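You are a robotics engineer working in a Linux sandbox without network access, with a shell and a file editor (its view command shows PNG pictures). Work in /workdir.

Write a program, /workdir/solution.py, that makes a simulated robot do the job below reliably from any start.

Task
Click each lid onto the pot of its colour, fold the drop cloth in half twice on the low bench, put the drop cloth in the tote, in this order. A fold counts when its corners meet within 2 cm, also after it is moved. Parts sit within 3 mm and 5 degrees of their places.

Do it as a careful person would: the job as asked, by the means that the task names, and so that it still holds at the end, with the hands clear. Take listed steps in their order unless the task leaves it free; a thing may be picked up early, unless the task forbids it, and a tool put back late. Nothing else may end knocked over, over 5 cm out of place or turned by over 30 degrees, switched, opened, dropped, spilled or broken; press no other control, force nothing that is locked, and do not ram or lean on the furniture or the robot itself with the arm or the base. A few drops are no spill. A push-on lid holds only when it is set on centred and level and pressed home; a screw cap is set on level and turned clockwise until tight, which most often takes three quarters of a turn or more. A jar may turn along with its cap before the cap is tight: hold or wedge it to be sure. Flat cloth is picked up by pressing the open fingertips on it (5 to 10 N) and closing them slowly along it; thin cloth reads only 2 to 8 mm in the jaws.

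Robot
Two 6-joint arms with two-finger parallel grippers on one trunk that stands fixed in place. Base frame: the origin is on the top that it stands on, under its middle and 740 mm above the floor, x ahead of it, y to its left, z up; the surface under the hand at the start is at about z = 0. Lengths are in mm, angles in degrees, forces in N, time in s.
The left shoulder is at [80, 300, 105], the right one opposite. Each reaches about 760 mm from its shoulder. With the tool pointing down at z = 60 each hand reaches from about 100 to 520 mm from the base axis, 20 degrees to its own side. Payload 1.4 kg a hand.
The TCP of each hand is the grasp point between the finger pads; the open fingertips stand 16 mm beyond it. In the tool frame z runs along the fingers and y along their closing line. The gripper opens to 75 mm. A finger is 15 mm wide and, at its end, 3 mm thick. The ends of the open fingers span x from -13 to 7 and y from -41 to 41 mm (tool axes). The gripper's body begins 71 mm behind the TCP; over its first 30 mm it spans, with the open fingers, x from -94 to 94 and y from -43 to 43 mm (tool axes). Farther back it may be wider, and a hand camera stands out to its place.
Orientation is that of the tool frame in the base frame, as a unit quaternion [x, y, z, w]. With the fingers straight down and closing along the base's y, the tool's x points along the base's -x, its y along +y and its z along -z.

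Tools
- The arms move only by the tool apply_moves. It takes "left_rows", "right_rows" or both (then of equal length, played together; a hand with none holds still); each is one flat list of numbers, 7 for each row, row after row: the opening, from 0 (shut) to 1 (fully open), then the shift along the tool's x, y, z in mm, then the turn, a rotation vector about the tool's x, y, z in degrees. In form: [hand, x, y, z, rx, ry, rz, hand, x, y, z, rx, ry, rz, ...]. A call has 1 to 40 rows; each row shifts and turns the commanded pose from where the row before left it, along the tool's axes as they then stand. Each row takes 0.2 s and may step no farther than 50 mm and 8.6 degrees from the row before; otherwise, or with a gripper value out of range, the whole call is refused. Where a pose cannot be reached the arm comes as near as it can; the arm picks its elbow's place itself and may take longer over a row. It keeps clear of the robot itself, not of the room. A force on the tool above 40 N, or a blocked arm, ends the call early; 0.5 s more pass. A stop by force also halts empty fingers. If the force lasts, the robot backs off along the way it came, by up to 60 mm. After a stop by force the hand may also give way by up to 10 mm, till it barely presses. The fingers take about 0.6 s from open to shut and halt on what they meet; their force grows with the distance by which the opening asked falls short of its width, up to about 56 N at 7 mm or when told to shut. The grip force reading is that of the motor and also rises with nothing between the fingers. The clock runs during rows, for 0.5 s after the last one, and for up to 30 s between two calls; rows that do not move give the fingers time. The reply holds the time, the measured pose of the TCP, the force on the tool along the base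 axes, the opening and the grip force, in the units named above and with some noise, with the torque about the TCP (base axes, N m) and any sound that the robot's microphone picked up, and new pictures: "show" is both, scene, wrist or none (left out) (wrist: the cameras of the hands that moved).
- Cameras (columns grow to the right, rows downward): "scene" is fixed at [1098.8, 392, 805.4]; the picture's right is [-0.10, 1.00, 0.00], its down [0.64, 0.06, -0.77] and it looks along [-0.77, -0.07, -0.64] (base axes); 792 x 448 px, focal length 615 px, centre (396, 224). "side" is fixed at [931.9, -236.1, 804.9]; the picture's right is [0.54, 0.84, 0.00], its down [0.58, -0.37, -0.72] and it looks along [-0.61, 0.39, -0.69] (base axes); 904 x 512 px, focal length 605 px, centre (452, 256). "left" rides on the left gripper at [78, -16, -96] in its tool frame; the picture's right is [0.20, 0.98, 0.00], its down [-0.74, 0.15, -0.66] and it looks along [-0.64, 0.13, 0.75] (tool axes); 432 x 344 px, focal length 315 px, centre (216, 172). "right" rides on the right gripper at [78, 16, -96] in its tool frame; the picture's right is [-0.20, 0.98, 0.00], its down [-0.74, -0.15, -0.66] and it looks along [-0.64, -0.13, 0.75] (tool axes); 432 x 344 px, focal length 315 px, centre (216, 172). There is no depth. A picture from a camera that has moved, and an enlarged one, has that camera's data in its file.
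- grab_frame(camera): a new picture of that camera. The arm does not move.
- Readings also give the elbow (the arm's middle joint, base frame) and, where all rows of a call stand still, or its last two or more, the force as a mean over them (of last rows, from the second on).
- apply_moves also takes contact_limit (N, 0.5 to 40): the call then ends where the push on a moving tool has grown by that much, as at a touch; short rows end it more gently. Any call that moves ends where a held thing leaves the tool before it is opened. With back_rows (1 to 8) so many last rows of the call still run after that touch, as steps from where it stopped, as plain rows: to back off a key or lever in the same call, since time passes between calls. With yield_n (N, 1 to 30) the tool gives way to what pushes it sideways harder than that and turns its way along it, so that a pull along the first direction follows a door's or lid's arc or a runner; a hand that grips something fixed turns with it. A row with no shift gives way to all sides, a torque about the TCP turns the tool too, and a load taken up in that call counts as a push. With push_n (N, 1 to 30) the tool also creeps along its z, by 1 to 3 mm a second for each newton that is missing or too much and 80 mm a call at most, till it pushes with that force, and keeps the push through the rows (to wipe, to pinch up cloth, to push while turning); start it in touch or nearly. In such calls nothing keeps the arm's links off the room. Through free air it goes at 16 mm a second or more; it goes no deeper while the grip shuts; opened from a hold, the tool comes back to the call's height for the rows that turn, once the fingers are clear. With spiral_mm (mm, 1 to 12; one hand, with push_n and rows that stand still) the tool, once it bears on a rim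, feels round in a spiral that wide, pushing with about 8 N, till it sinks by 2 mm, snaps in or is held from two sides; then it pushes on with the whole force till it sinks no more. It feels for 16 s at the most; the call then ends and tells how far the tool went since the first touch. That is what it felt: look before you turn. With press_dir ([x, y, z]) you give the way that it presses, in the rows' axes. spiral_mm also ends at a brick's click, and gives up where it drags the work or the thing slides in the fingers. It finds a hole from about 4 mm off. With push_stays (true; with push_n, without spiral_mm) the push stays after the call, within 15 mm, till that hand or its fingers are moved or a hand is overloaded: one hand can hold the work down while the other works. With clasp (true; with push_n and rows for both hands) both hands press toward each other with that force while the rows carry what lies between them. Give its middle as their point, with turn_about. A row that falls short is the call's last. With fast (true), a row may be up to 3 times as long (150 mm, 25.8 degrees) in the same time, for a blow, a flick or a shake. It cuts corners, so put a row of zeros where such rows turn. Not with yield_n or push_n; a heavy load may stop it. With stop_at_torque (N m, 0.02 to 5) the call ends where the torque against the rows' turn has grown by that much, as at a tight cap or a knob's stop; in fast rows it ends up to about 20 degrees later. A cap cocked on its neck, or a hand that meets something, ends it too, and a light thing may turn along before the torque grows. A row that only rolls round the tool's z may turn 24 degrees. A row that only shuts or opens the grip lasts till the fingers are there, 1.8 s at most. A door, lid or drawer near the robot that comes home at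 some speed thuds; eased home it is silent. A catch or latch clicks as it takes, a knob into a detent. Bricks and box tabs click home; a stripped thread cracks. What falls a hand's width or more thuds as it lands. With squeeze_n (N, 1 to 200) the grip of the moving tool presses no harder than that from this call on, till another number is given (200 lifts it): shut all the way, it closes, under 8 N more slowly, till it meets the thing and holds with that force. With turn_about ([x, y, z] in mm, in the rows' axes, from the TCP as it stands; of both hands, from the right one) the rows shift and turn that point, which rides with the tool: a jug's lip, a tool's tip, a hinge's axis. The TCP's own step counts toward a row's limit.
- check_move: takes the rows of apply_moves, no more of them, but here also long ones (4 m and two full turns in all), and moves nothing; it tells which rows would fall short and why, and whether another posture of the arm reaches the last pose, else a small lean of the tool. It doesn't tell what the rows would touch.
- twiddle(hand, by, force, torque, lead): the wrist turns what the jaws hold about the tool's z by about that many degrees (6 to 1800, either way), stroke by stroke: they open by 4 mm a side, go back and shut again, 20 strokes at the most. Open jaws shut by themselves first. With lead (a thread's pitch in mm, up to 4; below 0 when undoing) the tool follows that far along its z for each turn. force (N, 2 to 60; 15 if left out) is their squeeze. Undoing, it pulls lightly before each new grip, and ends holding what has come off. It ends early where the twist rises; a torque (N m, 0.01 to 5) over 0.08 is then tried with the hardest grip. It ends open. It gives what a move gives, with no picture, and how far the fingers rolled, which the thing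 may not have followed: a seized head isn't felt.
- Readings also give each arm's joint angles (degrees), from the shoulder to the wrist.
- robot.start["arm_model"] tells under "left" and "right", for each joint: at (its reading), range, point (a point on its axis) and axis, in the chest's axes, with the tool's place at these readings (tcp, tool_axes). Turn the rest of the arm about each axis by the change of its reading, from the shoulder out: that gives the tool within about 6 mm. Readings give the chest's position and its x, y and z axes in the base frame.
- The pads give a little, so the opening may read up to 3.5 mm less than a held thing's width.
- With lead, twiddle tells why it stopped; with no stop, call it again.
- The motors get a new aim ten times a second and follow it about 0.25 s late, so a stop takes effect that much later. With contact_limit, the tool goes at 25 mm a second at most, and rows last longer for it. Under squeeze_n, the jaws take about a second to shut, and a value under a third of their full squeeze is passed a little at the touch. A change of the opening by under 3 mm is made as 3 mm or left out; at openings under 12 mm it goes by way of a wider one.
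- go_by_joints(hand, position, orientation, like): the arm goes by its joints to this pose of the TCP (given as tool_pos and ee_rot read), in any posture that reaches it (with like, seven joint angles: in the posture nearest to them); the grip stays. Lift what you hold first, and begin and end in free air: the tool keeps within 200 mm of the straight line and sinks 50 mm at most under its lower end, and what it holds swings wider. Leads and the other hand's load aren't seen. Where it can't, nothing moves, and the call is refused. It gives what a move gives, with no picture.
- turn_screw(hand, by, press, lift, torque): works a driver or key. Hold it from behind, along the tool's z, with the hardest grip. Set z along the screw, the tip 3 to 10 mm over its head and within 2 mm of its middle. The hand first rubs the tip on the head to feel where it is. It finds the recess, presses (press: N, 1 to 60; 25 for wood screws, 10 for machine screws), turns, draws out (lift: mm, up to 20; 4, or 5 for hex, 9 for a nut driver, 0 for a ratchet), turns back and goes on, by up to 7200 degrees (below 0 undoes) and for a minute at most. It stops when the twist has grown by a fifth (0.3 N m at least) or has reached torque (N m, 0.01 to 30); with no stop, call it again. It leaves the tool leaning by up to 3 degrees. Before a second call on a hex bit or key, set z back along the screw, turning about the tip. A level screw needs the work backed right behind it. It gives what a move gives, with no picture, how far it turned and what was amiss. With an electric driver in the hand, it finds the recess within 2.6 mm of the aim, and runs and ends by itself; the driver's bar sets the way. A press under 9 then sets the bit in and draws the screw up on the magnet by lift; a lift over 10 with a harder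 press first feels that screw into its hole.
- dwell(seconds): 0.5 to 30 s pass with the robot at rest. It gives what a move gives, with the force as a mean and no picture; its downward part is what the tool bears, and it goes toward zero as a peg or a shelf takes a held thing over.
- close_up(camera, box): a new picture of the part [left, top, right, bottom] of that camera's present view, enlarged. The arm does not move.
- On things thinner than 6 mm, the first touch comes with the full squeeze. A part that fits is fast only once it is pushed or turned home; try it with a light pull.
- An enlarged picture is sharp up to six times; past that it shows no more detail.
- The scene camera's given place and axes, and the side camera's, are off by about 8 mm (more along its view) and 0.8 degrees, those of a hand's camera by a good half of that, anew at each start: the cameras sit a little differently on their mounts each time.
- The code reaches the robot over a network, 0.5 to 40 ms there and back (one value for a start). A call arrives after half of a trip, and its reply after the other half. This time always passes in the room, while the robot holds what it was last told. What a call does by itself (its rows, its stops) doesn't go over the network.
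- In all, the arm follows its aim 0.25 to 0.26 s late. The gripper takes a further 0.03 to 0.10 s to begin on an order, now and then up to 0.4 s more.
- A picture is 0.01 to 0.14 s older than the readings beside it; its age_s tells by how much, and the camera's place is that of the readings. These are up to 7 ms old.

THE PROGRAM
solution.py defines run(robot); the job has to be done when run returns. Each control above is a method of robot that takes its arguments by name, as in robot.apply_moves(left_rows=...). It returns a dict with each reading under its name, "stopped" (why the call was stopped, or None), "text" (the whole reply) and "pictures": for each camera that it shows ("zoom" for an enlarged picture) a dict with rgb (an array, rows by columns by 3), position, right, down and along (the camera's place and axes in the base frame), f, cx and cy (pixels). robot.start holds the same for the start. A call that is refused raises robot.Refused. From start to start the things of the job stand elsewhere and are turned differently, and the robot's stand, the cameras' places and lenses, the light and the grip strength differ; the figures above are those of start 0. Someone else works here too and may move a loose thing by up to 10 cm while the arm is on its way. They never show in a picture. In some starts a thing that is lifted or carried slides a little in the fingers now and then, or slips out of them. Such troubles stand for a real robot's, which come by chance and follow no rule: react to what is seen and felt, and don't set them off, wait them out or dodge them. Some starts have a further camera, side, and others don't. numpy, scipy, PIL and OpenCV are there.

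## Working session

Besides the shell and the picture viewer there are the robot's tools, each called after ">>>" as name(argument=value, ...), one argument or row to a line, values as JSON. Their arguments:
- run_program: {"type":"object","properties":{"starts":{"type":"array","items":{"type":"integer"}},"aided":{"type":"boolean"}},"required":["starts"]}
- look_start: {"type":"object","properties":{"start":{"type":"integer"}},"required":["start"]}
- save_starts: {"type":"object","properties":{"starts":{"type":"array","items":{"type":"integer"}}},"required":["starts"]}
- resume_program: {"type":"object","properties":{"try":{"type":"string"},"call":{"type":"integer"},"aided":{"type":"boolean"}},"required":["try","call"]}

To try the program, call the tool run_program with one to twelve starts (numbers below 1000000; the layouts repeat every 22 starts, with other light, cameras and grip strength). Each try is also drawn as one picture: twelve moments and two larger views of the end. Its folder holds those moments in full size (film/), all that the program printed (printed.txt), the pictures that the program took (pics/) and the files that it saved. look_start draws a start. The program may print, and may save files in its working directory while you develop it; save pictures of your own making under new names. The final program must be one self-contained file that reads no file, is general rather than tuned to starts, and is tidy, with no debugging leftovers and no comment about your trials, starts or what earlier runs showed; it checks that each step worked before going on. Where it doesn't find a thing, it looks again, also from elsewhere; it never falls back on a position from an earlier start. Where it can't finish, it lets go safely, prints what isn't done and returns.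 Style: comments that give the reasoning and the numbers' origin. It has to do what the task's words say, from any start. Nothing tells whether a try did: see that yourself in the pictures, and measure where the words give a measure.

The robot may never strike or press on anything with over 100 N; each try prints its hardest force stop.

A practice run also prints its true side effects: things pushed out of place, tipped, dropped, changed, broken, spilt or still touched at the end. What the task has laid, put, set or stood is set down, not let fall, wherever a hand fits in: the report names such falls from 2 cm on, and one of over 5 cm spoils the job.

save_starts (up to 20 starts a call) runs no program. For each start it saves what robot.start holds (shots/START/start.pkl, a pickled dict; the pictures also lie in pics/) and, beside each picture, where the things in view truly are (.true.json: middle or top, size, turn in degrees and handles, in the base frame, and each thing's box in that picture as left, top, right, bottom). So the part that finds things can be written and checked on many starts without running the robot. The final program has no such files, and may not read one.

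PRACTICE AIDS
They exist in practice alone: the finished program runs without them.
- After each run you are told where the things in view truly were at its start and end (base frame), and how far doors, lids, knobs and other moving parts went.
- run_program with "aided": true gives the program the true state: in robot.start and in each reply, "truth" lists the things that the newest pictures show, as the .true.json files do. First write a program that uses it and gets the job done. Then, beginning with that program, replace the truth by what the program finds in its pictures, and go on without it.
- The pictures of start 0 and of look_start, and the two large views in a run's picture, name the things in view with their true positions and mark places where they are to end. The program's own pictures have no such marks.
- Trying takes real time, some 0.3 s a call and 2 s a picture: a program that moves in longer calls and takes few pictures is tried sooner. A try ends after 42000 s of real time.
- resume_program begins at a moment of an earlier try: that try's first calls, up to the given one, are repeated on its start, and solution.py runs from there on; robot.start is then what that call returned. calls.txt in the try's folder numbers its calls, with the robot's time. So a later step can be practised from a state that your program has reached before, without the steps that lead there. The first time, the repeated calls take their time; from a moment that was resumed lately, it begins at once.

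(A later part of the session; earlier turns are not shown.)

```bash
cd /workdir/dev; sed -i "s/and 't=%s '%t in l\]/and l.startswith(t+':')]/" nf.py; python3 nf.py 085 12:158 13:203 3:500 7:305
```

```text
12:158 158: ## span 425 t=265 [[381,-23,525],[432,18,293],[480,343,212],[375,348,534]] sides [241 338 338 371] [('l',3,5,1.6,'N'),('r',0,13,2.2,'r')] 
12:158 158: frame [330. 329. 0.] -10.00 cost 5.05 
12:158 161: ## hang t=270 [[206,246,364],[278,347,141],[225,656,188],[277,613,521]] sides [255 317 339 405] [('l',3,2,1.6,'N'),('r',0,19,1.9,'r')] 
12:158 165: ## flaps t=277 [[424,199,177],[398,311,1],[428,645,5],[594,509,63]] sides [210 335 222 371] [('l',3,10,1.6,'N'),('r',0,15,1.9,'r')] 
12:158 170: corners left [305.4 333.3 0. ] [] 
12:158 173: corners left [396.6 246.1 0. ] [Corner([379.5 262.6] in 58 angle 103 straight 1.00 hems [-0.6 3. ])] 
12:158 176: close [] 
12:158 179: corners left [349.1 437.3 0. ] [] 
12:158 182: corners left [232.7 295.3 0. ] [Corner([382. 263.1] in 63 angle 103 straight 0.14 hems [-0.2 2.1])] 
12:158 185: corners left [425.6 525.3 0. ] [] 
13:203 203: ## span 481 t=343 [[372,400,552],[338,282,269],[381,31,432],[347,115,525]] sides [308 302 129 287] [('l',0,6,1.3,'N'),('r',2,131,2.4,'r')] 
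13:203 203: frame [330. 326.5 0. ] -10.00 cost 5.49 
13:203 206: ## hang t=348 [[280,661,535],[315,638,228],[235,367,301],[208,399,425]] sides [309 291 130 293] [('l',0,8,1.3,'N'),('r',2,159,2.2,'r')] 
13:203 210: ## flaps t=354 [[587,601,111],[561,552,3],[454,238,49],[457,336,133]] sides [121 334 129 295] [('l',0,8,1.3,'N'),('r',3,152,2.4,'r')] 
13:203 215: corners left [305.4 330.9 0. ] [] 
13:203 218: corners left [396.6 243.7 0. ] [] 
13:203 221: corners left [349.1 434.8 0. ] [] 
13:203 224: corners left [232.7 292.9 0. ] [] 
13:203 227: corners left [425.6 522.9 0. ] [Corner([472.9 557.4] in -77 angle 78 straight 0.61 hems [-0.4 0.4])] 
3:500 500: ## span 464 t=780 [[242,279,304],[387,407,531],[369,-21,534],[387,-9,422]] sides [298 428 114 343] [('l',1,10,1.8,'N'),('r',2,14,3.5,'N')] 
3:500 500: frame [310. 324.3 0. ] 0.00 cost 6.02 
3:500 503: ## hang t=785 [[119,647,234],[212,618,542],[200,204,369],[208,214,246]] sides [323 448 123 442] [('l',1,8,1.8,'N'),('r',2,15,3.5,'N')] 
3:500 507: ## flaps t=793 [[459,592,5],[534,626,119],[423,207,200],[424,219,72]] sides [140 440 128 380] [('l',1,11,1.8,'N'),('r',2,14,3.5,'N')] 
3:500 512: corners left [285. 324.3 0. ] [] 
3:500 515: corners left [390. 254.3 0. ] [] 
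3:500 518: corners left [310. 434.3 0. ] [] 
3:500 521: corners left [220. 274.3 0. ] [] 
3:500 524: corners left [370. 534.3 0. ] [] 
7:305 305: ## span 462 t=524 [[365,378,543],[263,225,288],[371,62,431],[459,-2,394]] sides [314 242 114 418] [('l',0,13,1.6,'N'),('r',2,142,2.2,'r')] 
7:305 305: frame [310. 418.6 0. ] 0.00 cost 5.65 
7:305 308: ## hang t=529 [[202,704,539],[230,686,216],[178,449,328],[233,361,231]] sides [324 267 142 462] [('l',0,13,1.6,'N'),('r',2,154,2.2,'r')] 
7:305 312: ## flaps t=536 [[538,705,124],[439,610,5],[433,392,68],[474,296,33]] sides [181 227 110 423] [('l',0,23,1.6,'N'),('r',2,146,2.2,'r')] 
7:305 317: corners left [285. 418.6 0. ] [Corner([356.8 559.5] in -13 angle 102 straight 0.79 hems [-1.1 1.3])] 
7:305 320: corners left [390. 348.6 0. ] [Corner([515.3 281.4] in 95 angle 109 straight 0.04 hems [-0.1 1.4])] 
7:305 323: corners left [310. 528.6 0. ] [Corner([357.8 560.6] in -15 angle 99 straight 0.79 hems [-1.2 1.8])] 
7:305 326: corners left [220. 368.6 0. ] [] 
7:305 329: corners left [370. 628.6 0. ] [Corner([354.8 558.6] in -14 angle 96 straight 0.71 hems [-0.8 3. ])] 
7:305 332: close [] Traceback (most recent call last):
  File "/workdir/dev/nf.py", line 17, in <module>
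    sheet(ims,3,'/workdir/view/a.png')
    ~~~~~^^^^^^^^^^^^^^^^^^^^^^^^^^^^^
  File "/workdir/dev/cam.py", line 27, in sheet
    H=max(i.shape[0] for i in ims);W=max(i.shape[1] for i in ims)
ValueError: max() iterable argument is empty
```

View /workdir/view/a.png

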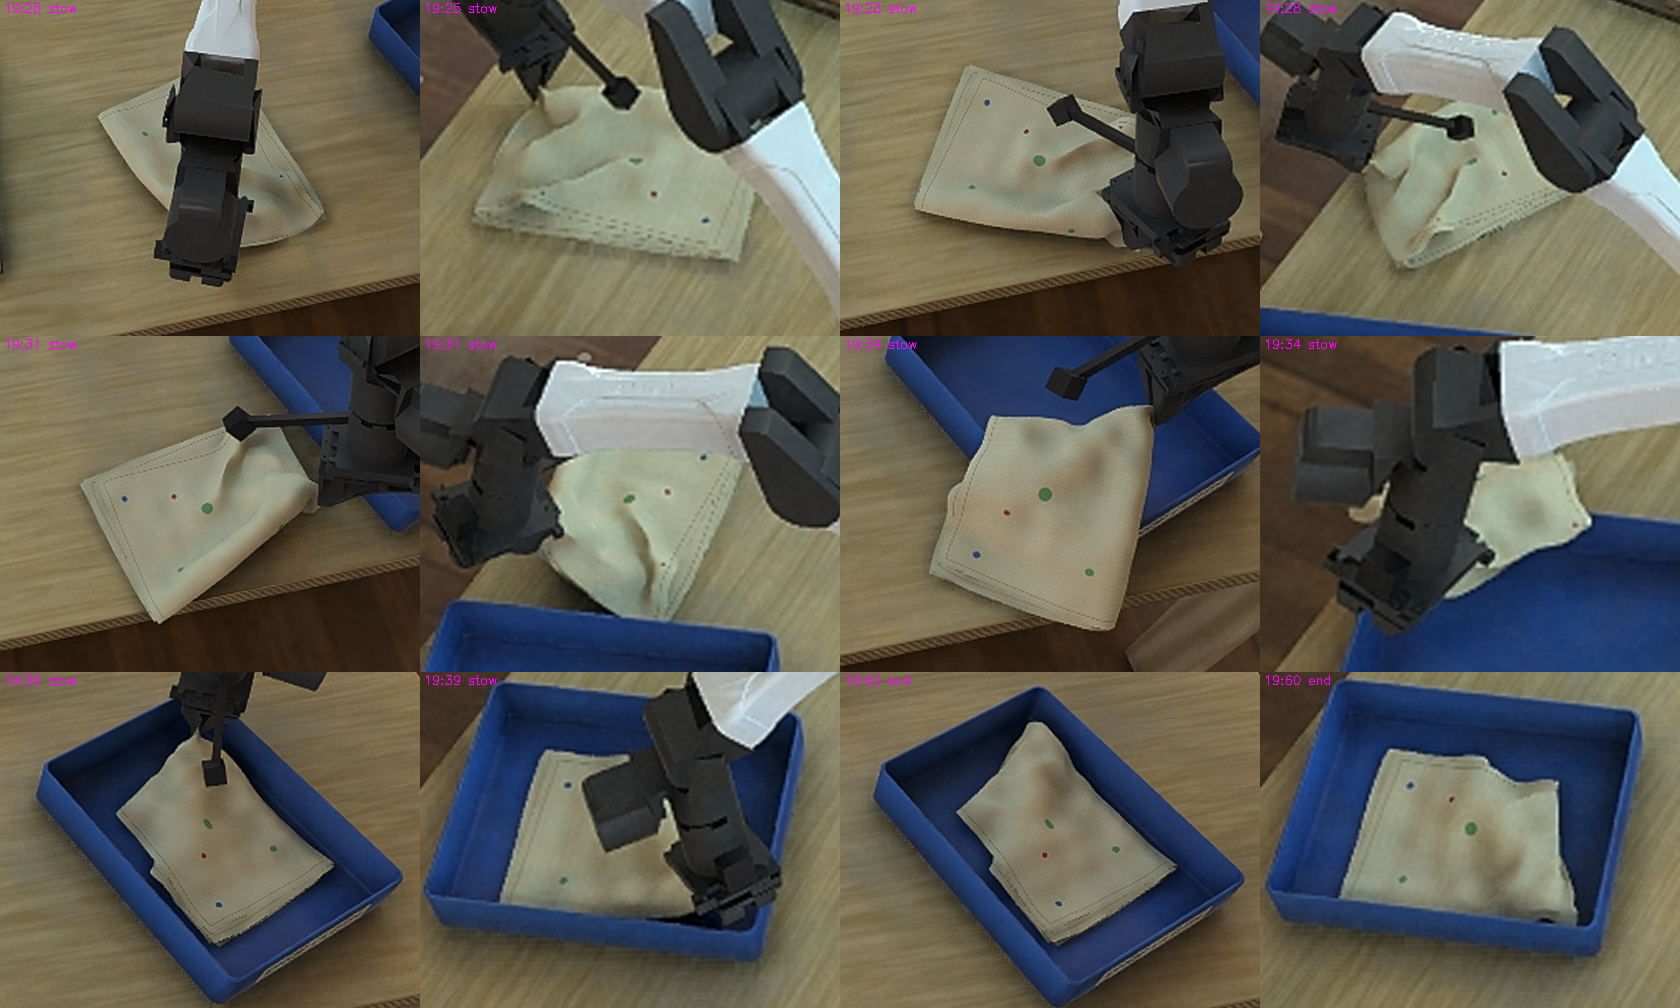

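```bash
cd /workdir; cat > dev/holds.py <<'E'
import glob,re,sys,ast
for f in sorted(glob.glob('/workdir/runs/%s*/notes.txt'%sys.argv[1])):
    L=[l for l in open(f) if re.search('## (end|tail|span|trouble)',l)]
    for i,l in enumerate(L):
        if '## tail' in l and i+2<len(L):
            g=lambda l:ast.literal_eval(l[l.rfind("[("):].strip()) if '[(' in l else []
            first=g(L[i-1]);H=g(L[i+1])
            if len(H)<2 or not first: continue
            H.sort(key=lambda h:h[0]!=first[0][0])
            print(f.split('/')[-2][9:],'holder',H[0][2:],'tail',H[1][2:],L[i+1].split()[3],re.search(r'sides (\[.*?\])',L[i+1])[1],'->',' '.join(L[i+2].split()[2:4]))
E
python3 dev/holds.py 085
```

```text
0 holder (28, 2.1, 'r') tail (24, 0.9, 'N') 530 [328 371 207 452] -> span 329
0 holder (8, 1.8, 'F') tail (12, 1.8, 'N') 579 [302 437 322 420] -> span 319
1 holder (52, 3.0, 'r') tail (24, 3.9, 'r') 470 [224 334 135 420] -> span 285
1 holder (13, 1.8, 'F') tail (24, 3.7, 'r') 472 [229 438 314 351] -> span 318
10 holder (24, 3.1, 'r') tail (5, 1.5, 'N') 402 [210 385 334 204] -> trouble t=236
10 holder (6, 1.5, 'N') tail (17, 1.7, 'N') 597 [333 485 341 449] -> span 354
10 holder (7, 1.5, 'N') tail (26, 2.7, 'r') 563 [161 481 348 381] -> span 360
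10 holder (27, 2.7, 'r') tail (11, 1.9, 'N') 550 [261 395 295 395] -> span 312
12 holder (15, 1.6, 'N') tail (13, 2.2, 'r') 593 [232 380 211 403] -> span 425
12 holder (27, 2.9, 'r') tail (16, 2.6, 'r') 445 [210 382  64 384] -> span 424
12 holder (5, 1.6, 'N') tail (21, 3.2, 'r') 569 [285 395 336 454] -> span 329
12 holder (90, 1.3, 'N') tail (6, 1.9, 'N') 513 [307 421 271 292] -> span 325
13 holder (15, 2.2, 'r') tail (127, 2.4, 'r') 412 [261 411  75 370] -> span 494
13 holder (27, 3.0, 'r') tail (5, 3.4, 'r') 462 [162 421 227 329] -> span 358
13 holder (14, 3.0, 'r') tail (7, 7.0, 'r') 373 [180 286  50 361] -> span 530
14 holder (14, 2.5, 'r') tail (27, 3.6, 'r') 438 [298 397 190 345] -> span 320
14 holder (22, 1.6, 'N') tail (26, 2.2, 'r') 579 [269 436 318 425] -> span 298
15 holder (5, 2.4, 'r') tail (9, 2.9, 'r') 542 [296 394 218 396] -> span 322
19 holder (12, 3.7, 'r') tail (8, 1.9, 'N') 502 [159 471 316 282] -> span 334
3 holder (19, 3.1, 'r') tail (21, 3.1, 'N') 459 [213 396 309 291] -> span 304
3 holder (9, 1.8, 'N') tail (12, 3.8, 'N') 503 [324 343 131 446] -> span 464
3 holder (15, 3.5, 'N') tail (11, 2.1, 'r') 554 [247 347 156 431] -> span 303
5 holder (24, 1.9, 'r') tail (9, 1.6, 'N') 572 [209 477 330 362] -> span 320
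5 holder (12, 1.6, 'N') tail (33, 3.4, 'r') 570 [187 483 338 445] -> span 345
6 holder (34, 2.2, 'r') tail (24, 3.0, 'r') 518 [212 332 147 352] -> span 401
6 holder (3, 1.8, 'N') tail (36, 2.5, 'r') 532 [322 450 189 386] -> span 246
6 holder (12, 1.8, 'N') tail (24, 3.2, 'r') 485 [304 418  63 431] -> span 477
6 holder (20, 4.5, 'r') tail (37, 8.0, 'r') 325 [331 266  37 284] -> trouble t=994
6 holder (19, 1.8, 'N') tail (28, 5.2, 'r') 450 [312 419  66 372] -> span 437
7 holder (32, 2.1, 'N') tail (54, 2.4, 'r') 393 [286 375 142 311] -> span 424
7 holder (17, 0.8, 'r') tail (117, 2.2, 'r') 461 [297 420  44 320] -> span 462
7 holder (13, 2.4, 'r') tail (9, 1.8, 'N') 574 [221 362 326 449] -> span 337
```

```bash
cd /workdir; for s in 0 10 5 3; do echo "== $s"; grep -hE ": (laid|strain|lower|fit )|TROUBLE|## put|## nipped|## placed" runs/085_start$s/notes.txt | sed -E "s/sides \[[^]]*\]//; s/, /,/g; s/  +/ /g; s/angle 90 straight 0.00 //; s/\[\[.*//" | grep -v ": fit" | grep -v "no corner" | cut -c1-110 | head -42 | paste - - | cut -c1-220; done
```

```text
== 0
450: TROUBLE the cloth was not carried through: stopped in row 9 (right hand): the held thing left the tool; t	
== 10
342: TROUBLE the cloth was not carried through: stopped in row 15 (right hand): the held thing left the tool; 	531: lower left [274.9 -7.9 1. ] None
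532: lower right [ 383. -340.7 1. ] Corner([ 369.9 -346. ] in 61 hems [3. 3.])	534: lower left [274.9 -7.9 1. ] Corner([309.3 -5.3] in -27 hems [-0. 3.])
535: lower right [ 383. -340.7 1. ] Corner([ 359.7 -350.5] in 61 hems [3. 3.])	537: lower left [274.9 -7.9 1. ] None
538: lower right [ 383. -340.7 1. ] Corner([ 345.4 -350.5] in 58 hems [3. 3.])	538: laid [33.8 -8.8] [-13.7 -16.3] sags [0. 0.]
550: lower left [268.9 -29.6 1. ] Corner([265.1 -41.4] in -18 hems [1.2 2.9])	551: lower right [ 390.5 -357.8 1. ] Corner([ 388.7 -363.1] in 67 hems [3. 3.])
553: lower left [268.9 -29.6 1. ] Corner([265.4 -38.8] in -22 hems [0.8 1.6])	554: lower right [ 390.5 -357.8 1. ] Corner([ 375.6 -368.3] in 65 hems [3. 3.])
556: lower left [268.9 -29.6 1. ] Corner([270.4 -37.3] in -21 hems [1.2 2.5])	557: lower right [ 390.5 -357.8 1. ] Corner([ 358. -370.1] in 62 hems [3. 3.])
557: laid [19.2 -9.2] [3.5 2.3] sags [15.2 -4. ]	569: lower left [263.1 -6.7 1. ] Corner([260.7 -19.6] in -20 hems [1. 3.])
570: lower right [ 373.2 -338.9 1. ] Corner([ 370. -345.6] in 64 hems [3. 3.])	572: lower left [263.1 -6.7 1. ] Corner([263.2 -14.7] in -25 hems [0.9 1.1])
573: lower right [ 373.2 -338.9 1. ] Corner([ 355.2 -350.5] in 62 hems [3. 3.])	575: lower left [263.1 -6.7 1. ] Corner([266.7 -17.2] in -22 hems [1.4 2.6])
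576: lower right [ 373.2 -338.9 1. ] Corner([ 338.6 -351.6] in 59 hems [3. 3.])	576: strain 0.62 planned 0.50
581: ## put t=986 	608: ## nipped t=1022 
620: lower left [263.6 -72.5 1. ] Corner([257.2 -70.7] in -14 hems [3. 3.])	621: lower right [ 415. -374.9 1. ] None
623: lower left [263.6 -72.5 1. ] Corner([257.2 -72.5] in -13 hems [3. 3.])	624: lower right [ 415. -374.9 1. ] Corner([ 397. -350.7] in 51 hems [0.8 1.5])
626: lower left [263.6 -72.5 1. ] Corner([257. -71.8] in -14 hems [3. 2.9])	627: lower right [ 415. -374.9 1. ] None
627: laid [-3.7 5.7] [40.1 40. ] sags [0. 0.]	639: lower left [250.2 -32.4 1. ] Corner([239. -30.1] in -13 hems [3. 3.])
640: lower right [ 400.2 -335.5 1. ] None	642: lower left [250.2 -32.4 1. ] Corner([239.5 -31.2] in -14 hems [3. 3.])
643: lower right [ 400.2 -335.5 1. ] None	645: lower left [250.2 -32.4 1. ] Corner([239.4 -31.3] in -13 hems [3. 2.9])
646: lower right [ 400.2 -335.5 1. ] None	646: laid [1.1 8.9] [-1.9 -2. ] sags [-1.7 2.6]
658: lower left [243. -10.1 1. ] Corner([237.3 -7.2] in -16 hems [3. 2.9])	659: lower right [ 383.3 -317.9 1. ] None
661: lower left [243. -10.1 1. ] Corner([237.1 -8.1] in -16 hems [3. 2.9])	662: lower right [ 383.3 -317.9 1. ] None
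== 5
318: laid [36.3 -6.3] [-41.2 -43.8] sags [0. 0.]	331: lower left [267. -10.5 1. ] Corner([263.8 -2. ] in -29 hems [3. 3.])
332: lower right [ 386.7 -339.4 1. ] Corner([ 391.2 -332.9] in 66 hems [3. 3.])	332: strain 0.50 planned 0.50
337: ## put t=605 	365: ## nipped t=647 
377: lower left [265.9 -23.1 1. ] Corner([256.3 -28.3] in -7 hems [3. 0.1])	378: lower right [ 368.2 -332. 1. ] Corner([ 370.5 -326.1] in 64 hems [3. 2.3])
380: lower left [265.9 -23.1 1. ] Corner([255.9 -30.6] in -7 hems [ 3. -0.2])	381: lower right [ 368.2 -332. 1. ] Corner([ 367.7 -324.1] in 61 hems [3. 3.])
383: lower left [265.9 -23.1 1. ] Corner([257.9 -30.1] in -6 hems [ 3. -1.])	384: lower right [ 368.2 -332. 1. ] Corner([ 364.3 -325.7] in 58 hems [1.5 2.1])
384: laid [ 13.9 -23.9] [7.8 5.6] sags [0. 0.]	396: lower left [254. -25.7 1. ] Corner([244.2 -31.8] in -2 hems [ 3. -0.2])
397: lower right [ 382.6 -324.5 1. ] Corner([ 384.2 -316.5] in 69 hems [3. 3.])	399: lower left [254. -25.7 1. ] Corner([244.7 -33.2] in -2 hems [ 3. -0.6])
400: lower right [ 382.6 -324.5 1. ] Corner([ 382.5 -314.8] in 67 hems [3. 3.])	402: lower left [254. -25.7 1. ] None
403: lower right [ 382.6 -324.5 1. ] Corner([ 378.1 -316.3] in 59 hems [1.4 2.5])	403: laid [ 2. -7.7] [5.1 4.9] sags [ 6.2 -10.7]
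415: lower left [256.2 -15.2 1. ] Corner([244.6 -22.7] in -3 hems [ 3. -0.2])	416: lower right [ 378.1 -316.8 1. ] Corner([ 382.5 -308.5] in 67 hems [3. 3.])
418: lower left [256.2 -15.2 1. ] Corner([246.6 -22.4] in -3 hems [ 3. -0.2])	419: lower right [ 378.1 -316.8 1. ] Corner([ 380.5 -307.4] in 66 hems [3. 3.])
421: lower left [256.2 -15.2 1. ] None	422: lower right [ 378.1 -316.8 1. ] Corner([ 376.6 -308.9] in 59 hems [1. 2.7])
422: laid [ 8.5 -8.5] [-3.5 -4. ] sags [ 7.2 -14.2]	434: lower left [234.1 -24.6 1. ] Corner([232.8 -45.1] in 3 hems [ 3. -0.3])
435: lower right [ 387.4 -311.6 1. ] Corner([ 394.5 -314.9] in 71 hems [3. 3.])	437: lower left [234.1 -24.6 1. ] None
438: lower right [ 387.4 -311.6 1. ] Corner([ 395.1 -315.2] in 72 hems [3. 3.])	440: lower left [234.1 -24.6 1. ] None
441: lower right [ 387.4 -311.6 1. ] Corner([ 392.1 -316.3] in 69 hems [0.5 2. ])	441: laid [-15.5 2. ] [-4.3 -4.7] sags [ 11. -18.1]
453: lower left [246.2 -29.8 1. ] Corner([245.1 -48.5] in 2 hems [3. 0.1])	454: lower right [ 395.9 -318.7 1. ] Corner([ 404.4 -320.2] in 71 hems [3. 3.])
456: lower left [246.2 -29.8 1. ] None	457: lower right [ 395.9 -318.7 1. ] Corner([ 404.4 -320.3] in 71 hems [3. 3.])
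459: lower left [246.2 -29.8 1. ] None	460: lower right [ 395.9 -318.7 1. ] Corner([ 398.6 -321.2] in 64 hems [0.2 2. ])
460: laid [-6.8 6.8] [5.5 5.2] sags [ 4. -17.1]	472: lower left [255.4 -16.8 1. ] Corner([248.8 -24.1] in -3 hems [ 3. -0.1])
== 3
253: lower left [354.1 383.4 1. ] Corner([358.1 386.2] in -66 hems [2.3 3. ])	254: lower right [251.7 48.7 1. ] Corner([253.5 46.4] in 28 hems [3. 3.])
254: strain 0.50 planned 0.50	259: ## put t=439 
287: ## nipped t=476 	299: lower left [378.8 382. 1. ] Corner([396.3 426.4] in -68 hems [3. 3.])
300: lower right [242.9 72. 1. ] Corner([253.9 107.1] in 16 hems [3. 1.5])	300: strain 18.04 planned 11.93
307: ## placed t=506 	355: ## placed t=567 
399: TROUBLE a corner of the cloth is not to be had 	675: lower left [362. 388. 1.] None
676: lower right [242.3 59.1 1. ] Corner([248. 57.4] in 27 hems [3. 3.])	678: lower left [362. 388. 1.] Corner([390.7 348.1] in -78 hems [ 0.5 -0.3])
679: lower right [242.3 59.1 1. ] Corner([228. 68.2] in 24 hems [3. 3.])	681: lower left [362. 388. 1.] Corner([374.2 354.8] in -77 hems [ 0.2 -0.4])
682: lower right [242.3 59.1 1. ] Corner([228.3 68.1] in 23 hems [3. 3.])	682: laid [-2. -2.] [-17. -17.] sags [0. 0.]
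694: lower left [369.8 403.6 1. ] None	695: lower right [250.1 74.7 1. ] Corner([249.6 76.4] in 26 hems [3. 3.])
697: lower left [369.8 403.6 1. ] None	698: lower right [250.1 74.7 1. ] Corner([248.5 77.4] in 25 hems [3. 3.])
700: lower left [369.8 403.6 1. ] Corner([364.2 371.9] in -73 hems [ 2.7 -0.3])	701: lower right [250.1 74.7 1. ] Corner([249.1 77.4] in 24 hems [3. 3.])
701: laid [0. 0.] [0.4 0.4] sags [-0.9 -0.9]	713: lower left [361.2 389. 1. ] Corner([376.2 385.5] in -65 hems [1.1 3. ])
714: lower right [251.4 56.7 1. ] Corner([253.6 52.6] in 28 hems [3. 3.])	716: lower left [361.2 389. 1. ] None
717: lower right [251.4 56.7 1. ] Corner([253.7 53.1] in 28 hems [3. 3.])	719: lower left [361.2 389. 1. ] Corner([352.6 352.9] in -68 hems [2. 0.2])
720: lower right [251.4 56.7 1. ] Corner([253.6 52.7] in 28 hems [3. 3.])	720: laid [ 7.4 -3.1] [-16.1 -16.3] sags [-0.9 -0.9]
732: lower left [366.7 399.8 1. ] Corner([383.7 396.8] in -69 hems [1.2 3. ])	733: lower right [253.9 68.5 1. ] Corner([252.7 66.2] in 27 hems [3. 3.])
735: lower left [366.7 399.8 1. ] None	736: lower right [253.9 68.5 1. ] Corner([252.7 66.7] in 27 hems [3. 3.])
738: lower left [366.7 399.8 1. ] Corner([367.6 388.7] in -70 hems [2.7 2. ])	739: lower right [253.9 68.5 1. ] Corner([252.6 66.4] in 27 hems [3. 3.])
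739: strain 0.50 planned 0.50	744: ## put t=1165 
772: ## nipped t=1201 	784: lower left [384.5 420.7 1. ] Corner([389.1 427.7] in -71 hems [1.2 3. ])
```

```bash
cd /workdir; sh dev/nt.sh 085_start0 200 | awk -F: '$1>=205 && $1<=232' ; sh dev/nt.sh 085_start0 200 | head -30 | grep -E "frame|tote|board" ; sh dev/nt.sh 085_start10 200 | awk -F: '$1>=876 && $1<=917' | grep -vE "pat|# (near|placed)"| cut -c1-170 | tail -22
```

```text
206: shake left [109,110]
206: shake right [110,109]
209: ## span 334 t=351 [[537,-41,114],[477,283,73],[365,294,546],[375,2,557]] [('l',2,17,1.8,'F'),('r',3,9,1.8,'F')]
212: ## hang t=354 [[203,182,23],[233,524,18],[238,499,504],[166,212,494]] [('l',2,15,1.8,'F'),('r',3,8,1.8,'F')]
213: look back right inf 0.00 60 -30 -45
213: look back left 34.15 0.00 70 -10 35
215: ## half t=359 [[276,153,1],[316,490,1],[579,417,258],[503,121,252]] [('l',2,18,1.8,'F'),('r',3,7,1.8,'F')]
219: ## hang t=366 [[233,174,26],[271,520,18],[237,499,505],[165,215,504]] [('l',2,16,1.8,'F'),('r',3,11,0.9,'F')]
220: look back right inf 0.00 60 -30 -45
220: look back left 34.08 0.00 70 0 35
222: ## half t=371 [[234,152,1],[314,497,1],[578,417,248],[499,120,253]] [('l',2,18,1.8,'F'),('r',3,8,0.9,'F')]
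226: ## hang t=379 [[237,176,24],[287,521,20],[237,500,506],[166,213,503]] [('l',2,17,1.8,'F'),('r',3,11,0.9,'F')]
227: look back right inf 0.00 60 -30 -45
227: look back left 34.08 0.00 70 0 35
229: ## half t=384 [[227,164,1],[312,508,1],[578,418,251],[501,121,244]] [('l',2,20,1.8,'F'),('r',3,8,0.9,'F')]
8: tote 1.00 [343.1 738.2 -0.4]
41: tote 1.00 [342.1 743.6 -0. ]
41: frame [250. 166.9 0. ] -15.00 cost 38.05
76: frame [210. 146.9 0. ] 60.00 cost 8.33
111: frame [290. 286.9 0. ] 0.00 cost 3.25
877: stack 0.92 Corner([260.1 -7. ] in -22 hems [3. 3.]) expected [267.5 -15.6 1. ]
877: lower left [267.5 -15.6 1. ] Corner([260.1 -7. ] in -22 hems [3. 3.])
878: stack 0.87 Corner([ 396.3 -331.1] in 66 hems [3. 3.]) expected [ 395. -331.2 1. ]
878: lower right [ 395. -331.2 1. ] Corner([ 396.3 -331.1] in 66 hems [3. 3.])
878: strain 11.47 planned 5.72
879: placed left [ 1.3 -1.2 -0.9] yaw off 2.22 inset [24. 1.6 0. ] lower Corner([260.1 -7. ] in -22 hems [3. 3.])
881: placed right [0.2 0.4 1.4] yaw off 3.95 inset [24. 2.8 0. ] lower Corner([ 396.3 -331.1] in 66 hems [3. 3.])
887: ## folded t=1471 [[405,-314,23],[274,-9,3],[263,0,1],[387,-327,4]] []
905: stack 0.91 Corner([258.5 3.7] in -25 hems [3. 2.5]) expected [260.1 -7. 1. ]
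905: pinch right Corner([258.5 3.7] in -25 hems [3. 2.5]) yaw 67.79 lean 10.00
909: pressed [ 0.8 -0.4 5.2] [1.2,-0.4,12.2] level -4.42
911: shut [ 3.7 -1.4 5.2] 2.40 57.50
913: behind 0.0 of 990
917: stack 0.81 Corner([459. 100.5] in -112 hems [ 2.8 -0.9]) expected [486.9 88.3 1. ]
917: TROUBLE the cloth lies out of the left hand's reach 
```

```bash
cd /workdir; PYTHONPATH=. python3 - <<'E'
from sub import *
f='src/h_spread.py'
between(f,"    def regrip(self, taker, holds, inward, wanted):",None,'''    def take_flap(self, taker, span):
        """One hand changes to the corner that a short edge joins to the other hand's. That corner
        is dragged onto the bench, where it lies flat. Raising the taker lifts the other corners
        off the bench, and brings the far hand nearer."""
        keeper, way = self.other(taker), 1 if taker is self.near else -1
        angle = np.arccos(np.clip(SHORT / (span + 30), SHORT / DIAGONAL, 0.77))
        tilt, length = (8 if taker is self.near else 20) * DEG, SHORT - 25  # a round ridge
        # How far across and up from that corner each hand is.
        holds = {keeper: length * np.array([-way * np.cos(angle - tilt), np.sin(angle - tilt)])}
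        holds[taker] = holds[keeper] + max(span - 25, 230) * np.array([way * np.cos(tilt), np.sin(tilt)])
        frame = self.plan_flap(taker, holds, way * (angle - tilt - 45 * DEG))
        (back, high), (ahead, low) = FLAP_WAY
        above = np.clip(ALOFT - max(up for _, up in holds.values()), high, high + 50)
        self.carry({arm: [frame(back, across, up + above)] for arm, (across, up) in holds.items()},
                   speed=200, rest=2, ease=GENTLY)
        self.carry({arm: [frame(back + 1, across, up + high), frame(ahead, across, max(up + low, 50))]
                    for arm, (across, up) in holds.items()}, speed=170)
        self.carry({arm: self.way_to_rest(arm, frame, across) for arm, (across, _) in holds.items()
                    if arm is taker or arm.tip[2] > 230})
        see(self, 'flaps')
        self.let_go([taker])
        places = [frame(-25), frame(80, -70 * way), frame(0, 110 * way), frame(-90, -50 * way), frame(60, 210 * way)]
        if not self.take_corner(taker, places, lambda corner: (
                norm(corner.place - taker.dropped) > 110 and norm(corner.place - keeper.tip) < SHORT + 25)):
            raise Trouble("no corner of the cloth lies flat")

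    def leave_hanging(self, arm):
        """Lowers this hand's end of the cloth toward where it will hang from the other, and lets go."""
        keeper = self.other(arm)
        if keeper.tip[2] < ALOFT - 60:
            self.stretch(250)
        way = arm.tip - keeper.tip
        self.carry({arm: [keeper.tip + 0.7 * way - min(0.7 * norm(way), 250) * UP]})
        self.let_go([arm])

    def take_short_edge(self):
        """From the cloth as it lies or is held to its hanging untwisted by a short edge. The hand
        with the worse hold goes by way of the tail to the other end of the better one's short
        edge. Its new hold is fit by that."""
        if not any(arm.hold for arm in self.arms):
            self.take_any_end()
            see(self, 'end')
        for _ in range(7):
            worse, better = self.by_hold()
            if worse.hold and worse.hold.fit:
                return
            if worse.hold:
                self.leave_hanging(worse)
            least = np.clip(self.take_tail(better) - 130, 230, 450)
            see(self, 'tail %d' % least)
            span = self.stretch(least)
            see(self, 'span %d' % span)
            worse, better = self.by_hold()
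            self.take_flap(worse, span)
            span = self.stretch(np.clip(norm(worse.tip - better.tip) - 50, 250, 420))
            worse.hold.fit = span < SHORT + 50
            if not SHORT - 25 < span < SHORT + 50:
                better.hold.fit = better.hold.neat = False
            see(self, 'span %d' % span)
        raise Trouble("the cloth does not open out")
''')
between(f,"    def regroup(self, last):","    # -- the cloth as it lies",'''    def by_hold(self):
        """The arms, the one with the worse hold first. Of two rough holds the thinner is better."""
        return sorted(self.arms, key=lambda arm: (arm.hold.fit, arm.hold.neat, -arm.opening) if arm.hold else ())

    def regroup(self, last):
        """After a setback the better hold, if it is a true corner, is kept for the next attempt."""
        for arm in self.arms:
            if arm.opening < 0.4:
                arm.hold = None
        for arm in (arm for arm in self.by_hold() if arm.hold):
            arm.hold.setbacks += 1
            if last or self.other(arm).hold or not arm.hold.neat or arm.hold.setbacks > 2:
                self.put_down(arm)

''')
f='src/i_fold.py'
sub(f,"""            laid = self.lay_lower_half(aimed, width, span, hang, sags, wishes)
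            if not laid:
                continue
""","""            laid = self.lay_lower_half(aimed, width, span, hang, sags, wishes) or frame
""")
sub(f,"""                laid.origin = laid(0, OFFSET)
                self.carry_edge(laid, width, span, [(0.5 * hang, 0.45 * hang), (0.3 * hang, 0.26 * hang)],
                                speed=130)
                lower = self.find_lower_corners(laid, width, span)
""","""                over = Frames(laid(0, OFFSET), laid.yaw, laid.side)
                self.carry_edge(over, width, span, [(0.5 * hang, 0.45 * hang), (0.3 * hang, 0.26 * hang)],
                                speed=130)
                lower = self.find_lower_corners(over, width, span)
                missed += [arm for arm in arms if arm not in lower]
                if max(map(missed.count, arms)) > 3:
                    break
""")
sub(f,"aimed, lower, least = frame, {}, strain(frame)[0]","aimed, missed, least = frame, [], strain(frame)[0]")
sub(f,"""        for arm in arms:
            arm.hold.fit &= arm in lower
        return None""","""        max(arms, key=missed.count).hold.fit = False
        return None""")
E
cat src/e_lids.py
```

```text
# ----------------------------------------------------------------------------
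# The lids
# ----------------------------------------------------------------------------

LID_JAW = 64.0  # 7 mm of air on each side of a lid, and still clear of its neighbours
RIM = BOARD_TOP + Pot.HEIGHT
SINK = 7.0  # a centred lid drops this far over the rim; the snap is one more mm


def lid_grip(foot, axes, yaw, lean):
    """Fingertip place and tool axes that hold a lid by its wall, the tips 2 mm above its
    foot. The pads' middle line slants 15 degrees to the tool."""
    ahead = 5 * np.tan(np.asarray(lean) - 15 * DEG)[..., None]
    return foot + (along(yaw) * ahead + 2 * UP) @ axes.T, axes @ tool_axes(yaw, lean)


class HeldLid(Lid):
    """A lid in the fingers; grip is its foot and its axes in the tool's frame."""

    def __init__(self, lid, arm):
        super().__init__(lid.colour, lid.place, [1.5, 1.5, 1.5, 2 * DEG, 2 * DEG, 1e-4])
        place, tool = arm.pose
        # Shutting centres the lid between the pads.
        self.grip = (lid.place - place) @ tool * [1, 0, 1], tool.T @ lid.axes

    def ride(self, shot):
        axis = shot.tool @ self.grip[1][:, 2]
        tilt = unit(np.cross(UP, axis)) * np.arccos(np.clip(axis[2], -1, 1))
        self.pose.expected[:] = self.pose.value[:] = np.r_[shot.tcp + shot.tool @ self.grip[0], tilt]

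    def measure(self, shot):
        """Takes the grip from the picture, since the lid may have slid. False if it is gone."""
        for reach in (6, 16):
            self.ride(shot)
            self.pose.give[:5] = np.repeat([reach / 4, reach / 3 * DEG], [3, 2])
            if quality(lock_on(shot, [self], [self.pose], reach)) > 0.5:
                self.grip = (self.place - shot.tcp) @ shot.tool, shot.tool.T @ self.axes
                return True
        return False

    def level_at(self, foot, yaw):
        """The hand's pose that holds the lid level, with its foot there."""
        tool = self.grip[1].T
        tool = turn(2, yaw + np.pi / 2 - heading(tool[:, 1])) @ tool
        return foot - tool @ self.grip[0], tool


class LidFitter(Surveyor):
    def look_closely(self, arm, held=None):
        """A picture that ties the arm to the pots and lids right where it is."""
        shot = self.hand_shot(arm)
        shot.play.value[:] = arm.local
        shot.update()
        if held:
            held.ride(shot)
        if self.align(shot, 10, [held] if held else []):
            arm.local = shot.play.value.copy()
        return shot

    def plan_lid(self, lid, pot, tried):
        """The arm, the lean and the two yaws with the most room at the lid and at the pot."""
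        yaws = np.arange(-180, 180, 10) * DEG
        best = None
        for arm, lean in itertools.product(self.arms, np.arange(-20, 61, 5) * DEG):
            costs = []
            for foot, axes, ignore in ((lid.place, lid.axes, [lid]),
                                       (at_height(pot.place, RIM - SINK), np.eye(3), [lid, pot])):
                tip, tool = lid_grip(foot, axes, yaws, lean + 0 * yaws)
                q = np.array([arm.for_tip(tip + up * UP, tool) for up in (0, 45, 75 - foot[2])])
                room = arm.room_in_joints(q).min(0) / DEG
                gap = self.clearance(arm, q[:2], LID_JAW, ignore, touch=4).min(0)
                cost = np.maximum(12 - room, 0) + np.maximum(10 - gap, 0)
                cost += 2 * np.abs(q[0, :, 4]) + 1.5 * np.abs(q[0, :, 5])
                costs.append(np.where((room > 2.5) & (gap > 1), cost, np.inf))
            # A retry takes the lid another way.
            for tried_arm, tried_lean, tried_yaw in tried:
                costs[0] += 15 * (tried_arm is arm and abs(tried_lean - lean) < 8 * DEG) * (
                    np.abs(yaws - tried_yaw) < 25 * DEG)
            total = costs[0][:, None] + costs[1] + np.abs(yaws[:, None] - yaws)
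            pick, place = np.unravel_index(total.argmin(), total.shape)
            cost = total.min() + abs(lean / DEG - 5) / 4 + norm(self.board - arm.base) / 15
            if np.isfinite(cost) and (best is None or cost < best[0]):
                best = cost, arm, lean, yaws[pick], yaws[place]
        if best is None:
            raise Trouble(f"the {lid.colour} lid lies out of reach")
        return best[1:]

    def pick_lid(self, arm, lid, yaw, lean):
        self.set_jaws({arm: LID_JAW})
        tip, tool = lid_grip(lid.place, lid.axes, yaw, lean)
        self.travel(arm, arm.for_tip(tip + 45 * lid.axes[:, 2], tool))
        earlier = [s for s in self.sightings if s.body is lid]
        for above in (18, 0):
            shot = self.look_closely(arm)
            seen = match_all(shot, [lid], 4, self.bodies)
            adjust(earlier + seen, [lid.pose])
            note('lid seen', quality(seen), lid.place, lid.pose.value[3:5] / DEG)
            if quality(seen) < 0.4:
                raise Trouble(f"the {lid.colour} lid is not where it was")
            tip, tool = lid_grip(lid.place, lid.axes, yaw, lean)
            self.straight(arm, tip + above * lid.axes[:, 2] - tool @ TIP, tool, speed=45)
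        self.settle(arm, tip, 2.5)
        held = HeldLid(lid, arm)
        self.set_jaws({arm: 0}, 5)
        self.wait(arm, 1)
        note('grip', arm.opening, arm.tip - tip)
        if not 43 < arm.opening < 53:
            raise Trouble(f"the fingers missed the {lid.colour} lid")
        return held

    def off_pot(self, arm, held, pot):
        """Looks, and gives the way from the lid's foot to the middle of the pot's rim."""
        shot = self.look_closely(arm, held)
        if arm.opening < 40 or not held.measure(shot):
            raise Trouble(f"the {held.colour} lid has slipped out")
        # The pot as this very picture shows it: what errors remain then cancel out.
        seen = Pot(pot.colour, pot.place, [0.5, 0.5, 0.2, 1e-4, 1e-4, 1e-4])
        others = [body for body in self.bodies if body is not pot] + [held]
        sightings = trace([shot], seen, others, 3)
        if sightings and sightings[0].visible > 20 and quality(sightings) < 0.3:
            raise Trouble(f"the {held.colour} pot is not where it was")
        note('off pot', at_height(seen.place, RIM) - held.place, 'tilt', held.axes[:2, 2] / DEG, 'grip', held.grip[0])
        return at_height(seen.place, RIM) - held.place

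    def dip(self, arm, depth):
        """Lowers the hand by the shoulder alone. That arc is nearly upright, and no other
        joint stirs in its friction."""
        step = depth / -arm.jacobian(arm.q, arm.tip)[2, 1]
        lead = np.sign(depth) * arm.friction(arm.q)[1]
        aim = arm.aim + np.eye(6)[1] * (step + lead - arm.lead[1])
        arm.lead[1] = lead
        self.send({arm: np.linspace(arm.aim, aim, 6)[1:]})

    def set_lid_on(self, arm, held, pot, yaw):
        """Centres the lid just above the rim and lets it down, till it drops over the rim."""
        for _ in range(5):
            for _ in range(6):
                shift = self.off_pot(arm, held, pot) + 3.5 * UP
                tilt = norm(held.axes[:2, 2])
                if tilt > 3.2 * DEG or norm(shift) > 7:
                    self.straight(arm, *held.level_at(held.place + shift + UP, yaw), speed=30)
                elif norm(shift[:2]) > 0.9 or abs(shift[2]) > 2.5:
                    self.settle(arm, arm.tip + shift * [1, 1, abs(shift[2]) > 1.5], 0.6)
                else:
                    break
            self.dip(arm, 3.5 - shift[2] + SINK + 6)
            if self.off_pot(arm, held, pot)[2] > SINK / 2:
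                return
            self.dip(arm, -SINK - 7)
        raise Trouble(f"the {held.colour} lid does not go over the rim")

    def press_home(self, arm, most):
        """Presses ever harder till the snap is heard."""
        self.sounds = ""
        for force in range(6, most + 1, 4):
            if not self.bear(arm, -force * UP):
                return "snap" in self.sounds
            if "snap" in self.sounds:
                break
        note('pressed', force, self.reply[arm.name + '_force'], self.sounds)
        self.bear(arm, 0 * UP)
        return "snap" in self.sounds

    def lid_on_pot(self, arm, pot):
        """The lid as seen on its pot, or None if it does not sit there, centred and level."""
        lid = Lid(pot.colour, at_height(pot.place, RIM - SINK), [2, 2, 2, 3 * DEG, 3 * DEG, 1e-4])
        shot = self.look_closely(arm, None)
        sure = quality(lock_on(shot, [lid], [lid.pose], 6))
        off = lid.place - at_height(pot.place, RIM - SINK)
        note('on pot', sure, off, lid.pose.value[3:5] / DEG)
        sits = norm(off[:2]) < 3 and abs(off[2]) < 3 and norm(lid.axes[:2, 2]) < 5 * DEG
        return lid if sure > 0.5 and sits else None

    def press_with_fingertips(self, arm, lid):
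        """A push on the lid's middle levels it, which the rigid grip may have kept it from."""
        self.set_jaws({arm: 0}, 4)
        top, tool = lid.place + Lid.HEIGHT * UP, arm.pose[1]
        self.straight(arm, top + 6 * UP - tool @ TIP, speed=40)
        self.settle(arm, top + 4 * UP, 1.5)
        self.dip(arm, 10)
        snapped = self.press_home(arm, 34)
        self.dip(arm, -28)
        self.set_jaws({arm: LID_JAW}, 3)
        return snapped

    def fit_lid(self, colour, tried):
        if colour not in self.lids or colour not in self.pots:
            raise Trouble(f"the {colour} lid or its pot is not in sight")
        lid, pot = self.lids[colour], self.pots[colour]
        arm, lean, yaw, pot_yaw = self.plan_lid(lid, pot, tried)
        tried.append((arm, lean, yaw))
        note(colour, arm.name, lean / DEG, yaw / DEG, pot_yaw / DEG)
        self.park(square_round(self.board, 160, 40, 20), [self.other(arm)])
        try:
            held = self.pick_lid(arm, lid, yaw, lean)
            del self.lids[colour]
            self.things = self.bodies
            self.carry_lid(arm, held, lid, pot, pot_yaw)
            snapped = self.press_home(arm, 26)
        finally:
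            self.set_jaws({arm: LID_JAW}, 3)
            self.dip(arm, -np.clip(85 - arm.tip[2], 5, 70))
        lid = self.lid_on_pot(arm, pot)
        for _ in range(2):
            if lid and not snapped:
                snapped = self.press_with_fingertips(arm, lid)
                lid = self.lid_on_pot(arm, pot)
        if not snapped:
            raise Trouble(f"the {colour} lid has not snapped on")
        self.capped[colour] = lid or Lid(colour, at_height(pot.place, RIM - SINK), Lid.GIVE)
        self.things = self.bodies

    def carry_lid(self, arm, held, lid, pot, yaw):
        """Brings the lid onto its pot; if that fails, back down where it came from."""
        start = arm.pose
        above = RIM + 16
        lift = max(above + 25 * norm(lid.axes[:2, 2]) - lid.place[2], 12)
        raised = start[0] + lift * UP, start[1]

        def move(*poses):
            lines = [pose_line(a, b) for a, b in zip((arm.pose, *poses), poses)]
            self.follow({arm: np.vstack([arm.inverse(*line) for line in lines])}, 90)

        try:
            move(raised, held.level_at(at_height(pot.place, above), yaw))
            self.set_lid_on(arm, held, pot, yaw)
        except Trouble:
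            if arm.opening > 40:
                move((arm.pose[0] + 12 * UP, arm.pose[1]), raised, start)
            raise

    def fit_lids(self):
        """Gives what could not be done."""
        undone = []
        for colour in sorted(HUES, key=lambda c: norm(self.pots[c].place) if c in self.pots else 0):
            tried = []
            for tries_left in range(5, -1, -1):
                try:
                    self.fit_lid(colour, tried)
                    break
                except Trouble as trouble:
                    note('trouble:', trouble)
                    if not tries_left:
                        undone.append(str(trouble))
                    self.look_again(min(self.arms, key=lambda arm: norm(arm.base - self.board)))
        return undone
```

```bash
cd /workdir; sed -n 225,395p src/d_survey.py; grep -n "SETBACKS" -B1 -A2 src/a_core.py src/b_motion.py | head -20; cat dev/mock_more.py | head -70
```

```text
        own = shot.play if isinstance(shot, HandShot) else shot.errors
        give, before = own.give, own.value.copy()
        if isinstance(shot, HandShot):
            own.give = np.full(6, max(reach / 25, 0.3) * DEG)
        if reach > 14:
            scale = min(shot.mm_per_pixel(body.place) for body in self.bodies)
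            adjust(rough_shift(shot, self.bodies, min(reach / scale, 75)), [own])
        found = lock_on(shot, self.bodies, [own], min(reach, 14), others)
        own.give = give
        found = [s for s in found if s.share > 0.5]
        if sum(len(s.points) for s in found) < 25:
            own.value[:] = before
            shot.update()
            return []
        return found

    def discover(self, shots, around, span=260):
        """Adds the missing pots and lids that these pictures show."""
        for colour in [colour for colour in HUES if colour not in self.capped]:
            kinds = {kind: known for kind, known in ((Pot, self.pots), (Lid, self.lids))
                     if colour not in known}
            while kinds:
                body, sure = max((seek(shots, colour, kind, square_round(around, span, 5, z),
                                       self.bodies) for kind in kinds for z in kind.LEVELS),
                                 key=lambda pair: pair[1] - 0.002 * abs(pair[0].place[2] - BOARD_TOP)
                                 if pair[0] else 0)
                if sure < 0.6:
                    break
                kinds.pop(type(body))[colour] = body

    def add_shot(self, shot, reach, around):
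        found = self.align(shot, reach) if self.bodies else []
        if found or not self.pots:
            self.discover([shot], around)
            found = [s for s in match_all(shot, self.bodies, 3) if s.share > 0.5]
        self.sightings += found
        self.refit()
        return bool(found)

    def viewpoints(self, arm, targets, count):
        """Postures, as unlike each other as can be, whose camera looks at a target from
        free air. The fingers leave the picture's upper third free."""
        random = np.random.default_rng(len(self.sightings))
        q = random.uniform([-110, -25, -55, -60, -40, -100], [110, 70, 45, -6, 40, 100],
                           (30000, 6)) * DEG
        place, tool = arm.forward(q)
        shot = self.mounts[arm]
        eye = place + tool @ shot.mount[0]
        sight = tool @ (shot.ray(shot.size * [0.5, 0.24]) @ shot.tool)
        chosen = []
        for target in targets:
            way = target - eye
            good = ((unit(way) * sight).sum(1) > np.cos(9 * DEG)) & (place[:, 2] < 300)
            good = np.flatnonzero(good & (way[:, 2] < -0.35 * norm(way)))
            good = good[np.argsort(norm(way[good]))][:250]
            good = good[self.is_free(arm, q[good], 30)]
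            if len(good):
                chosen.append(q[good])
        result = [chosen[0][0]] if chosen else []
        for k in range(1, count if chosen else 0):
            options = chosen[k % len(chosen)]
            apart = norm((options[:, None] - np.array(result)) * [1, 2, 2, 2, 1.5, 0.8]).min(1)
            result.append(options[apart.argmax()])
        return result

    def calibrate(self, arm, board):
        targets = [board + 20 * UP] + ([self.tote.place + 30 * UP] if self.tote else [])
        targets.sort(key=lambda target: norm(target - arm.base))
        targets = [target for target in targets if norm(target - arm.base) < 1200]
        views = self.viewpoints(arm, targets, 10)
        shots = []
        while views:
            # The nearest target first, while the errors are still large; then the shortest way.
            q = views.pop(int(np.argmin([norm(v - arm.q) for v in views])) if shots else 0)
            path = self.route(arm, q)
            if path is None or not self.follow({arm: path}, 260):
                continue
            shot = self.hand_shot(arm)
            if self.add_shot(shot, 70 if len(shots) < 2 else 35, board):
                shots.append(shot)
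        if len(shots) < 4:
            raise Trouble(f"the {arm.name} hand's camera finds too little to calibrate on")
        self.sightings += sight_fingers(shots)
        arm.blur = 2.0

    def rematch(self, shots):
        """Matches the pictures anew, now that they fit together."""
        self.sightings = [s for s in self.sightings
                          if isinstance(s.body, Fingers) or s.shot not in shots]
        for shot in shots:
            self.sightings += [s for s in match_all(shot, self.bodies, 3) if s.share > 0.5]
        self.refit()

    def find_lids(self, shots):
        """One picture cannot tell a lid's height, so they are sought again in all together."""
        self.sightings = [s for s in self.sightings if s.body not in self.lids.values()]
        self.lids = {}
        near = sorted(shots, key=lambda shot: shot.mm_per_pixel(self.board))
        self.discover([shot for shot in near if shot.shows(self.board, -150)][:10], self.board, 320)
        self.rematch(shots)
        for lid in self.lids.values():
            lid.settle()
        self.rematch(shots)
        self.things = self.bodies

    def find_tote(self, around):
        """Whether the fixed cameras show the tote about there."""
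        shots = self.fixed_shots(box_corners(around + 30 * UP, [280, 260, 30]))
        found, sure = max((seek_tote(shot, around) for shot in shots), key=lambda pair: pair[1],
                          default=(None, 0))
        if sure > 0.5:
            self.things = [thing for thing in self.things if thing is not self.tote] + [found]
            self.tote = found
            for shot in shots:
                for reach in (20, 10, 4):
                    seen = match_all(shot, [found], reach)
                    adjust(self.sightings + seen, [found.pose, *self.cameras.values()], 2)
                self.sightings += seen
        note('tote', sure, found and found.place)
        return sure > 0.5

    def survey(self):
        self.things = [Clutter]
        x, y = grid(np.arange(200, 651, 75), np.arange(-600, 851, 75))
        self.park(np.c_[x, y, 0 * x])
        shots = self.fixed_shots()
        board = densest(shots, ("red", "yellow", "green"), 110)
        tote = densest(shots, ("blue",), 90)
        self.park(np.vstack([square_round(board, 160, 40, 20), square_round(tote, 150, 100, 30)]))

        shots = self.fixed_shots(box_corners(board + 30 * UP, [260, 220, 30]))
        for shot in sorted(shots, key=lambda s: s.mm_per_pixel(board) / s.axes[2, 2] ** 2):
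            self.add_shot(shot, 45, board)
        if self.pots:
            board = at_height(np.mean([body.place for body in self.bodies], 0), 0)
        self.board = board
        self.find_tote(tote)
        for arm in sorted(self.arms, key=lambda arm: norm(arm.base - board)):
            self.calibrate(arm, board)
            self.park(square_round(board, 160, 40, 20), [arm])
        self.find_lids(list({s.shot: None for s in self.sightings}))
        if self.pots and self.lids:
            self.lid_side = unit(np.median([lid.place for lid in self.lids.values()], 0)
                                 - np.mean([pot.place for pot in self.pots.values()], 0))

    @property
    def board_pose(self):
        """The board's middle and yaw. The pots stand in a row along it, 36 mm off its middle,
        and the lids lie on the other side."""
        places = at_height([pot.place for pot in self.pots.values()] or [self.board], 0)
        if len(places) < len(HUES):
            return self.board, 0.0
        row = np.linalg.svd(places - places.mean(0))[2][0]
        across = np.cross(UP, row)
        return places.mean(0) + 36 * np.sign(across @ self.lid_side) * across, heading(row)

    def look_again(self, arm):
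        """Finds pots and loose lids anew, with the fixed cameras and from four sides with
        this arm's. What the older pictures told of the cameras and arms is kept."""
        self.things = [Clutter]
        self.park(square_round(self.board, 200, 40, 20))
        shots = self.fixed_shots(box_corners(self.board + 30 * UP, [320, 280, 30]))
        for q in self.viewpoints(arm, [self.board], 4):
            path = self.route(arm, q)
            if path is not None and self.follow({arm: path}, 260):
                shots.append(self.hand_shot(arm))
        self.pots = {}  # the old ones stay in the old pictures; the board may have shifted since
        for colour, lid in self.capped.items():
            self.capped[colour] = Lid(colour, lid.place, [20, 20, 1, DEG, DEG, 1e-4])
            trace(shots, self.capped[colour], [], 12)
        self.find_lids(shots)
src/a_core.py-22-
src/a_core.py:23:SETBACKS = (Trouble, ValueError, IndexError)  # numpy's two tell that a search has come up empty
src/a_core.py-24-
src/a_core.py-25-
_top=Chart.top_corner;TOPS=itertools.cycle([3,16,3,None,12,3,14,3])
def top(s,o):
    _top(s,o);t=next(TOPS);return t and o.place+t*along(o.inward+.5)
Chart.top_corner=top
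def fp(s,e): _fp(s,e);return e
_fp=Stower.find_packet;Stower.find_packet=fp
```

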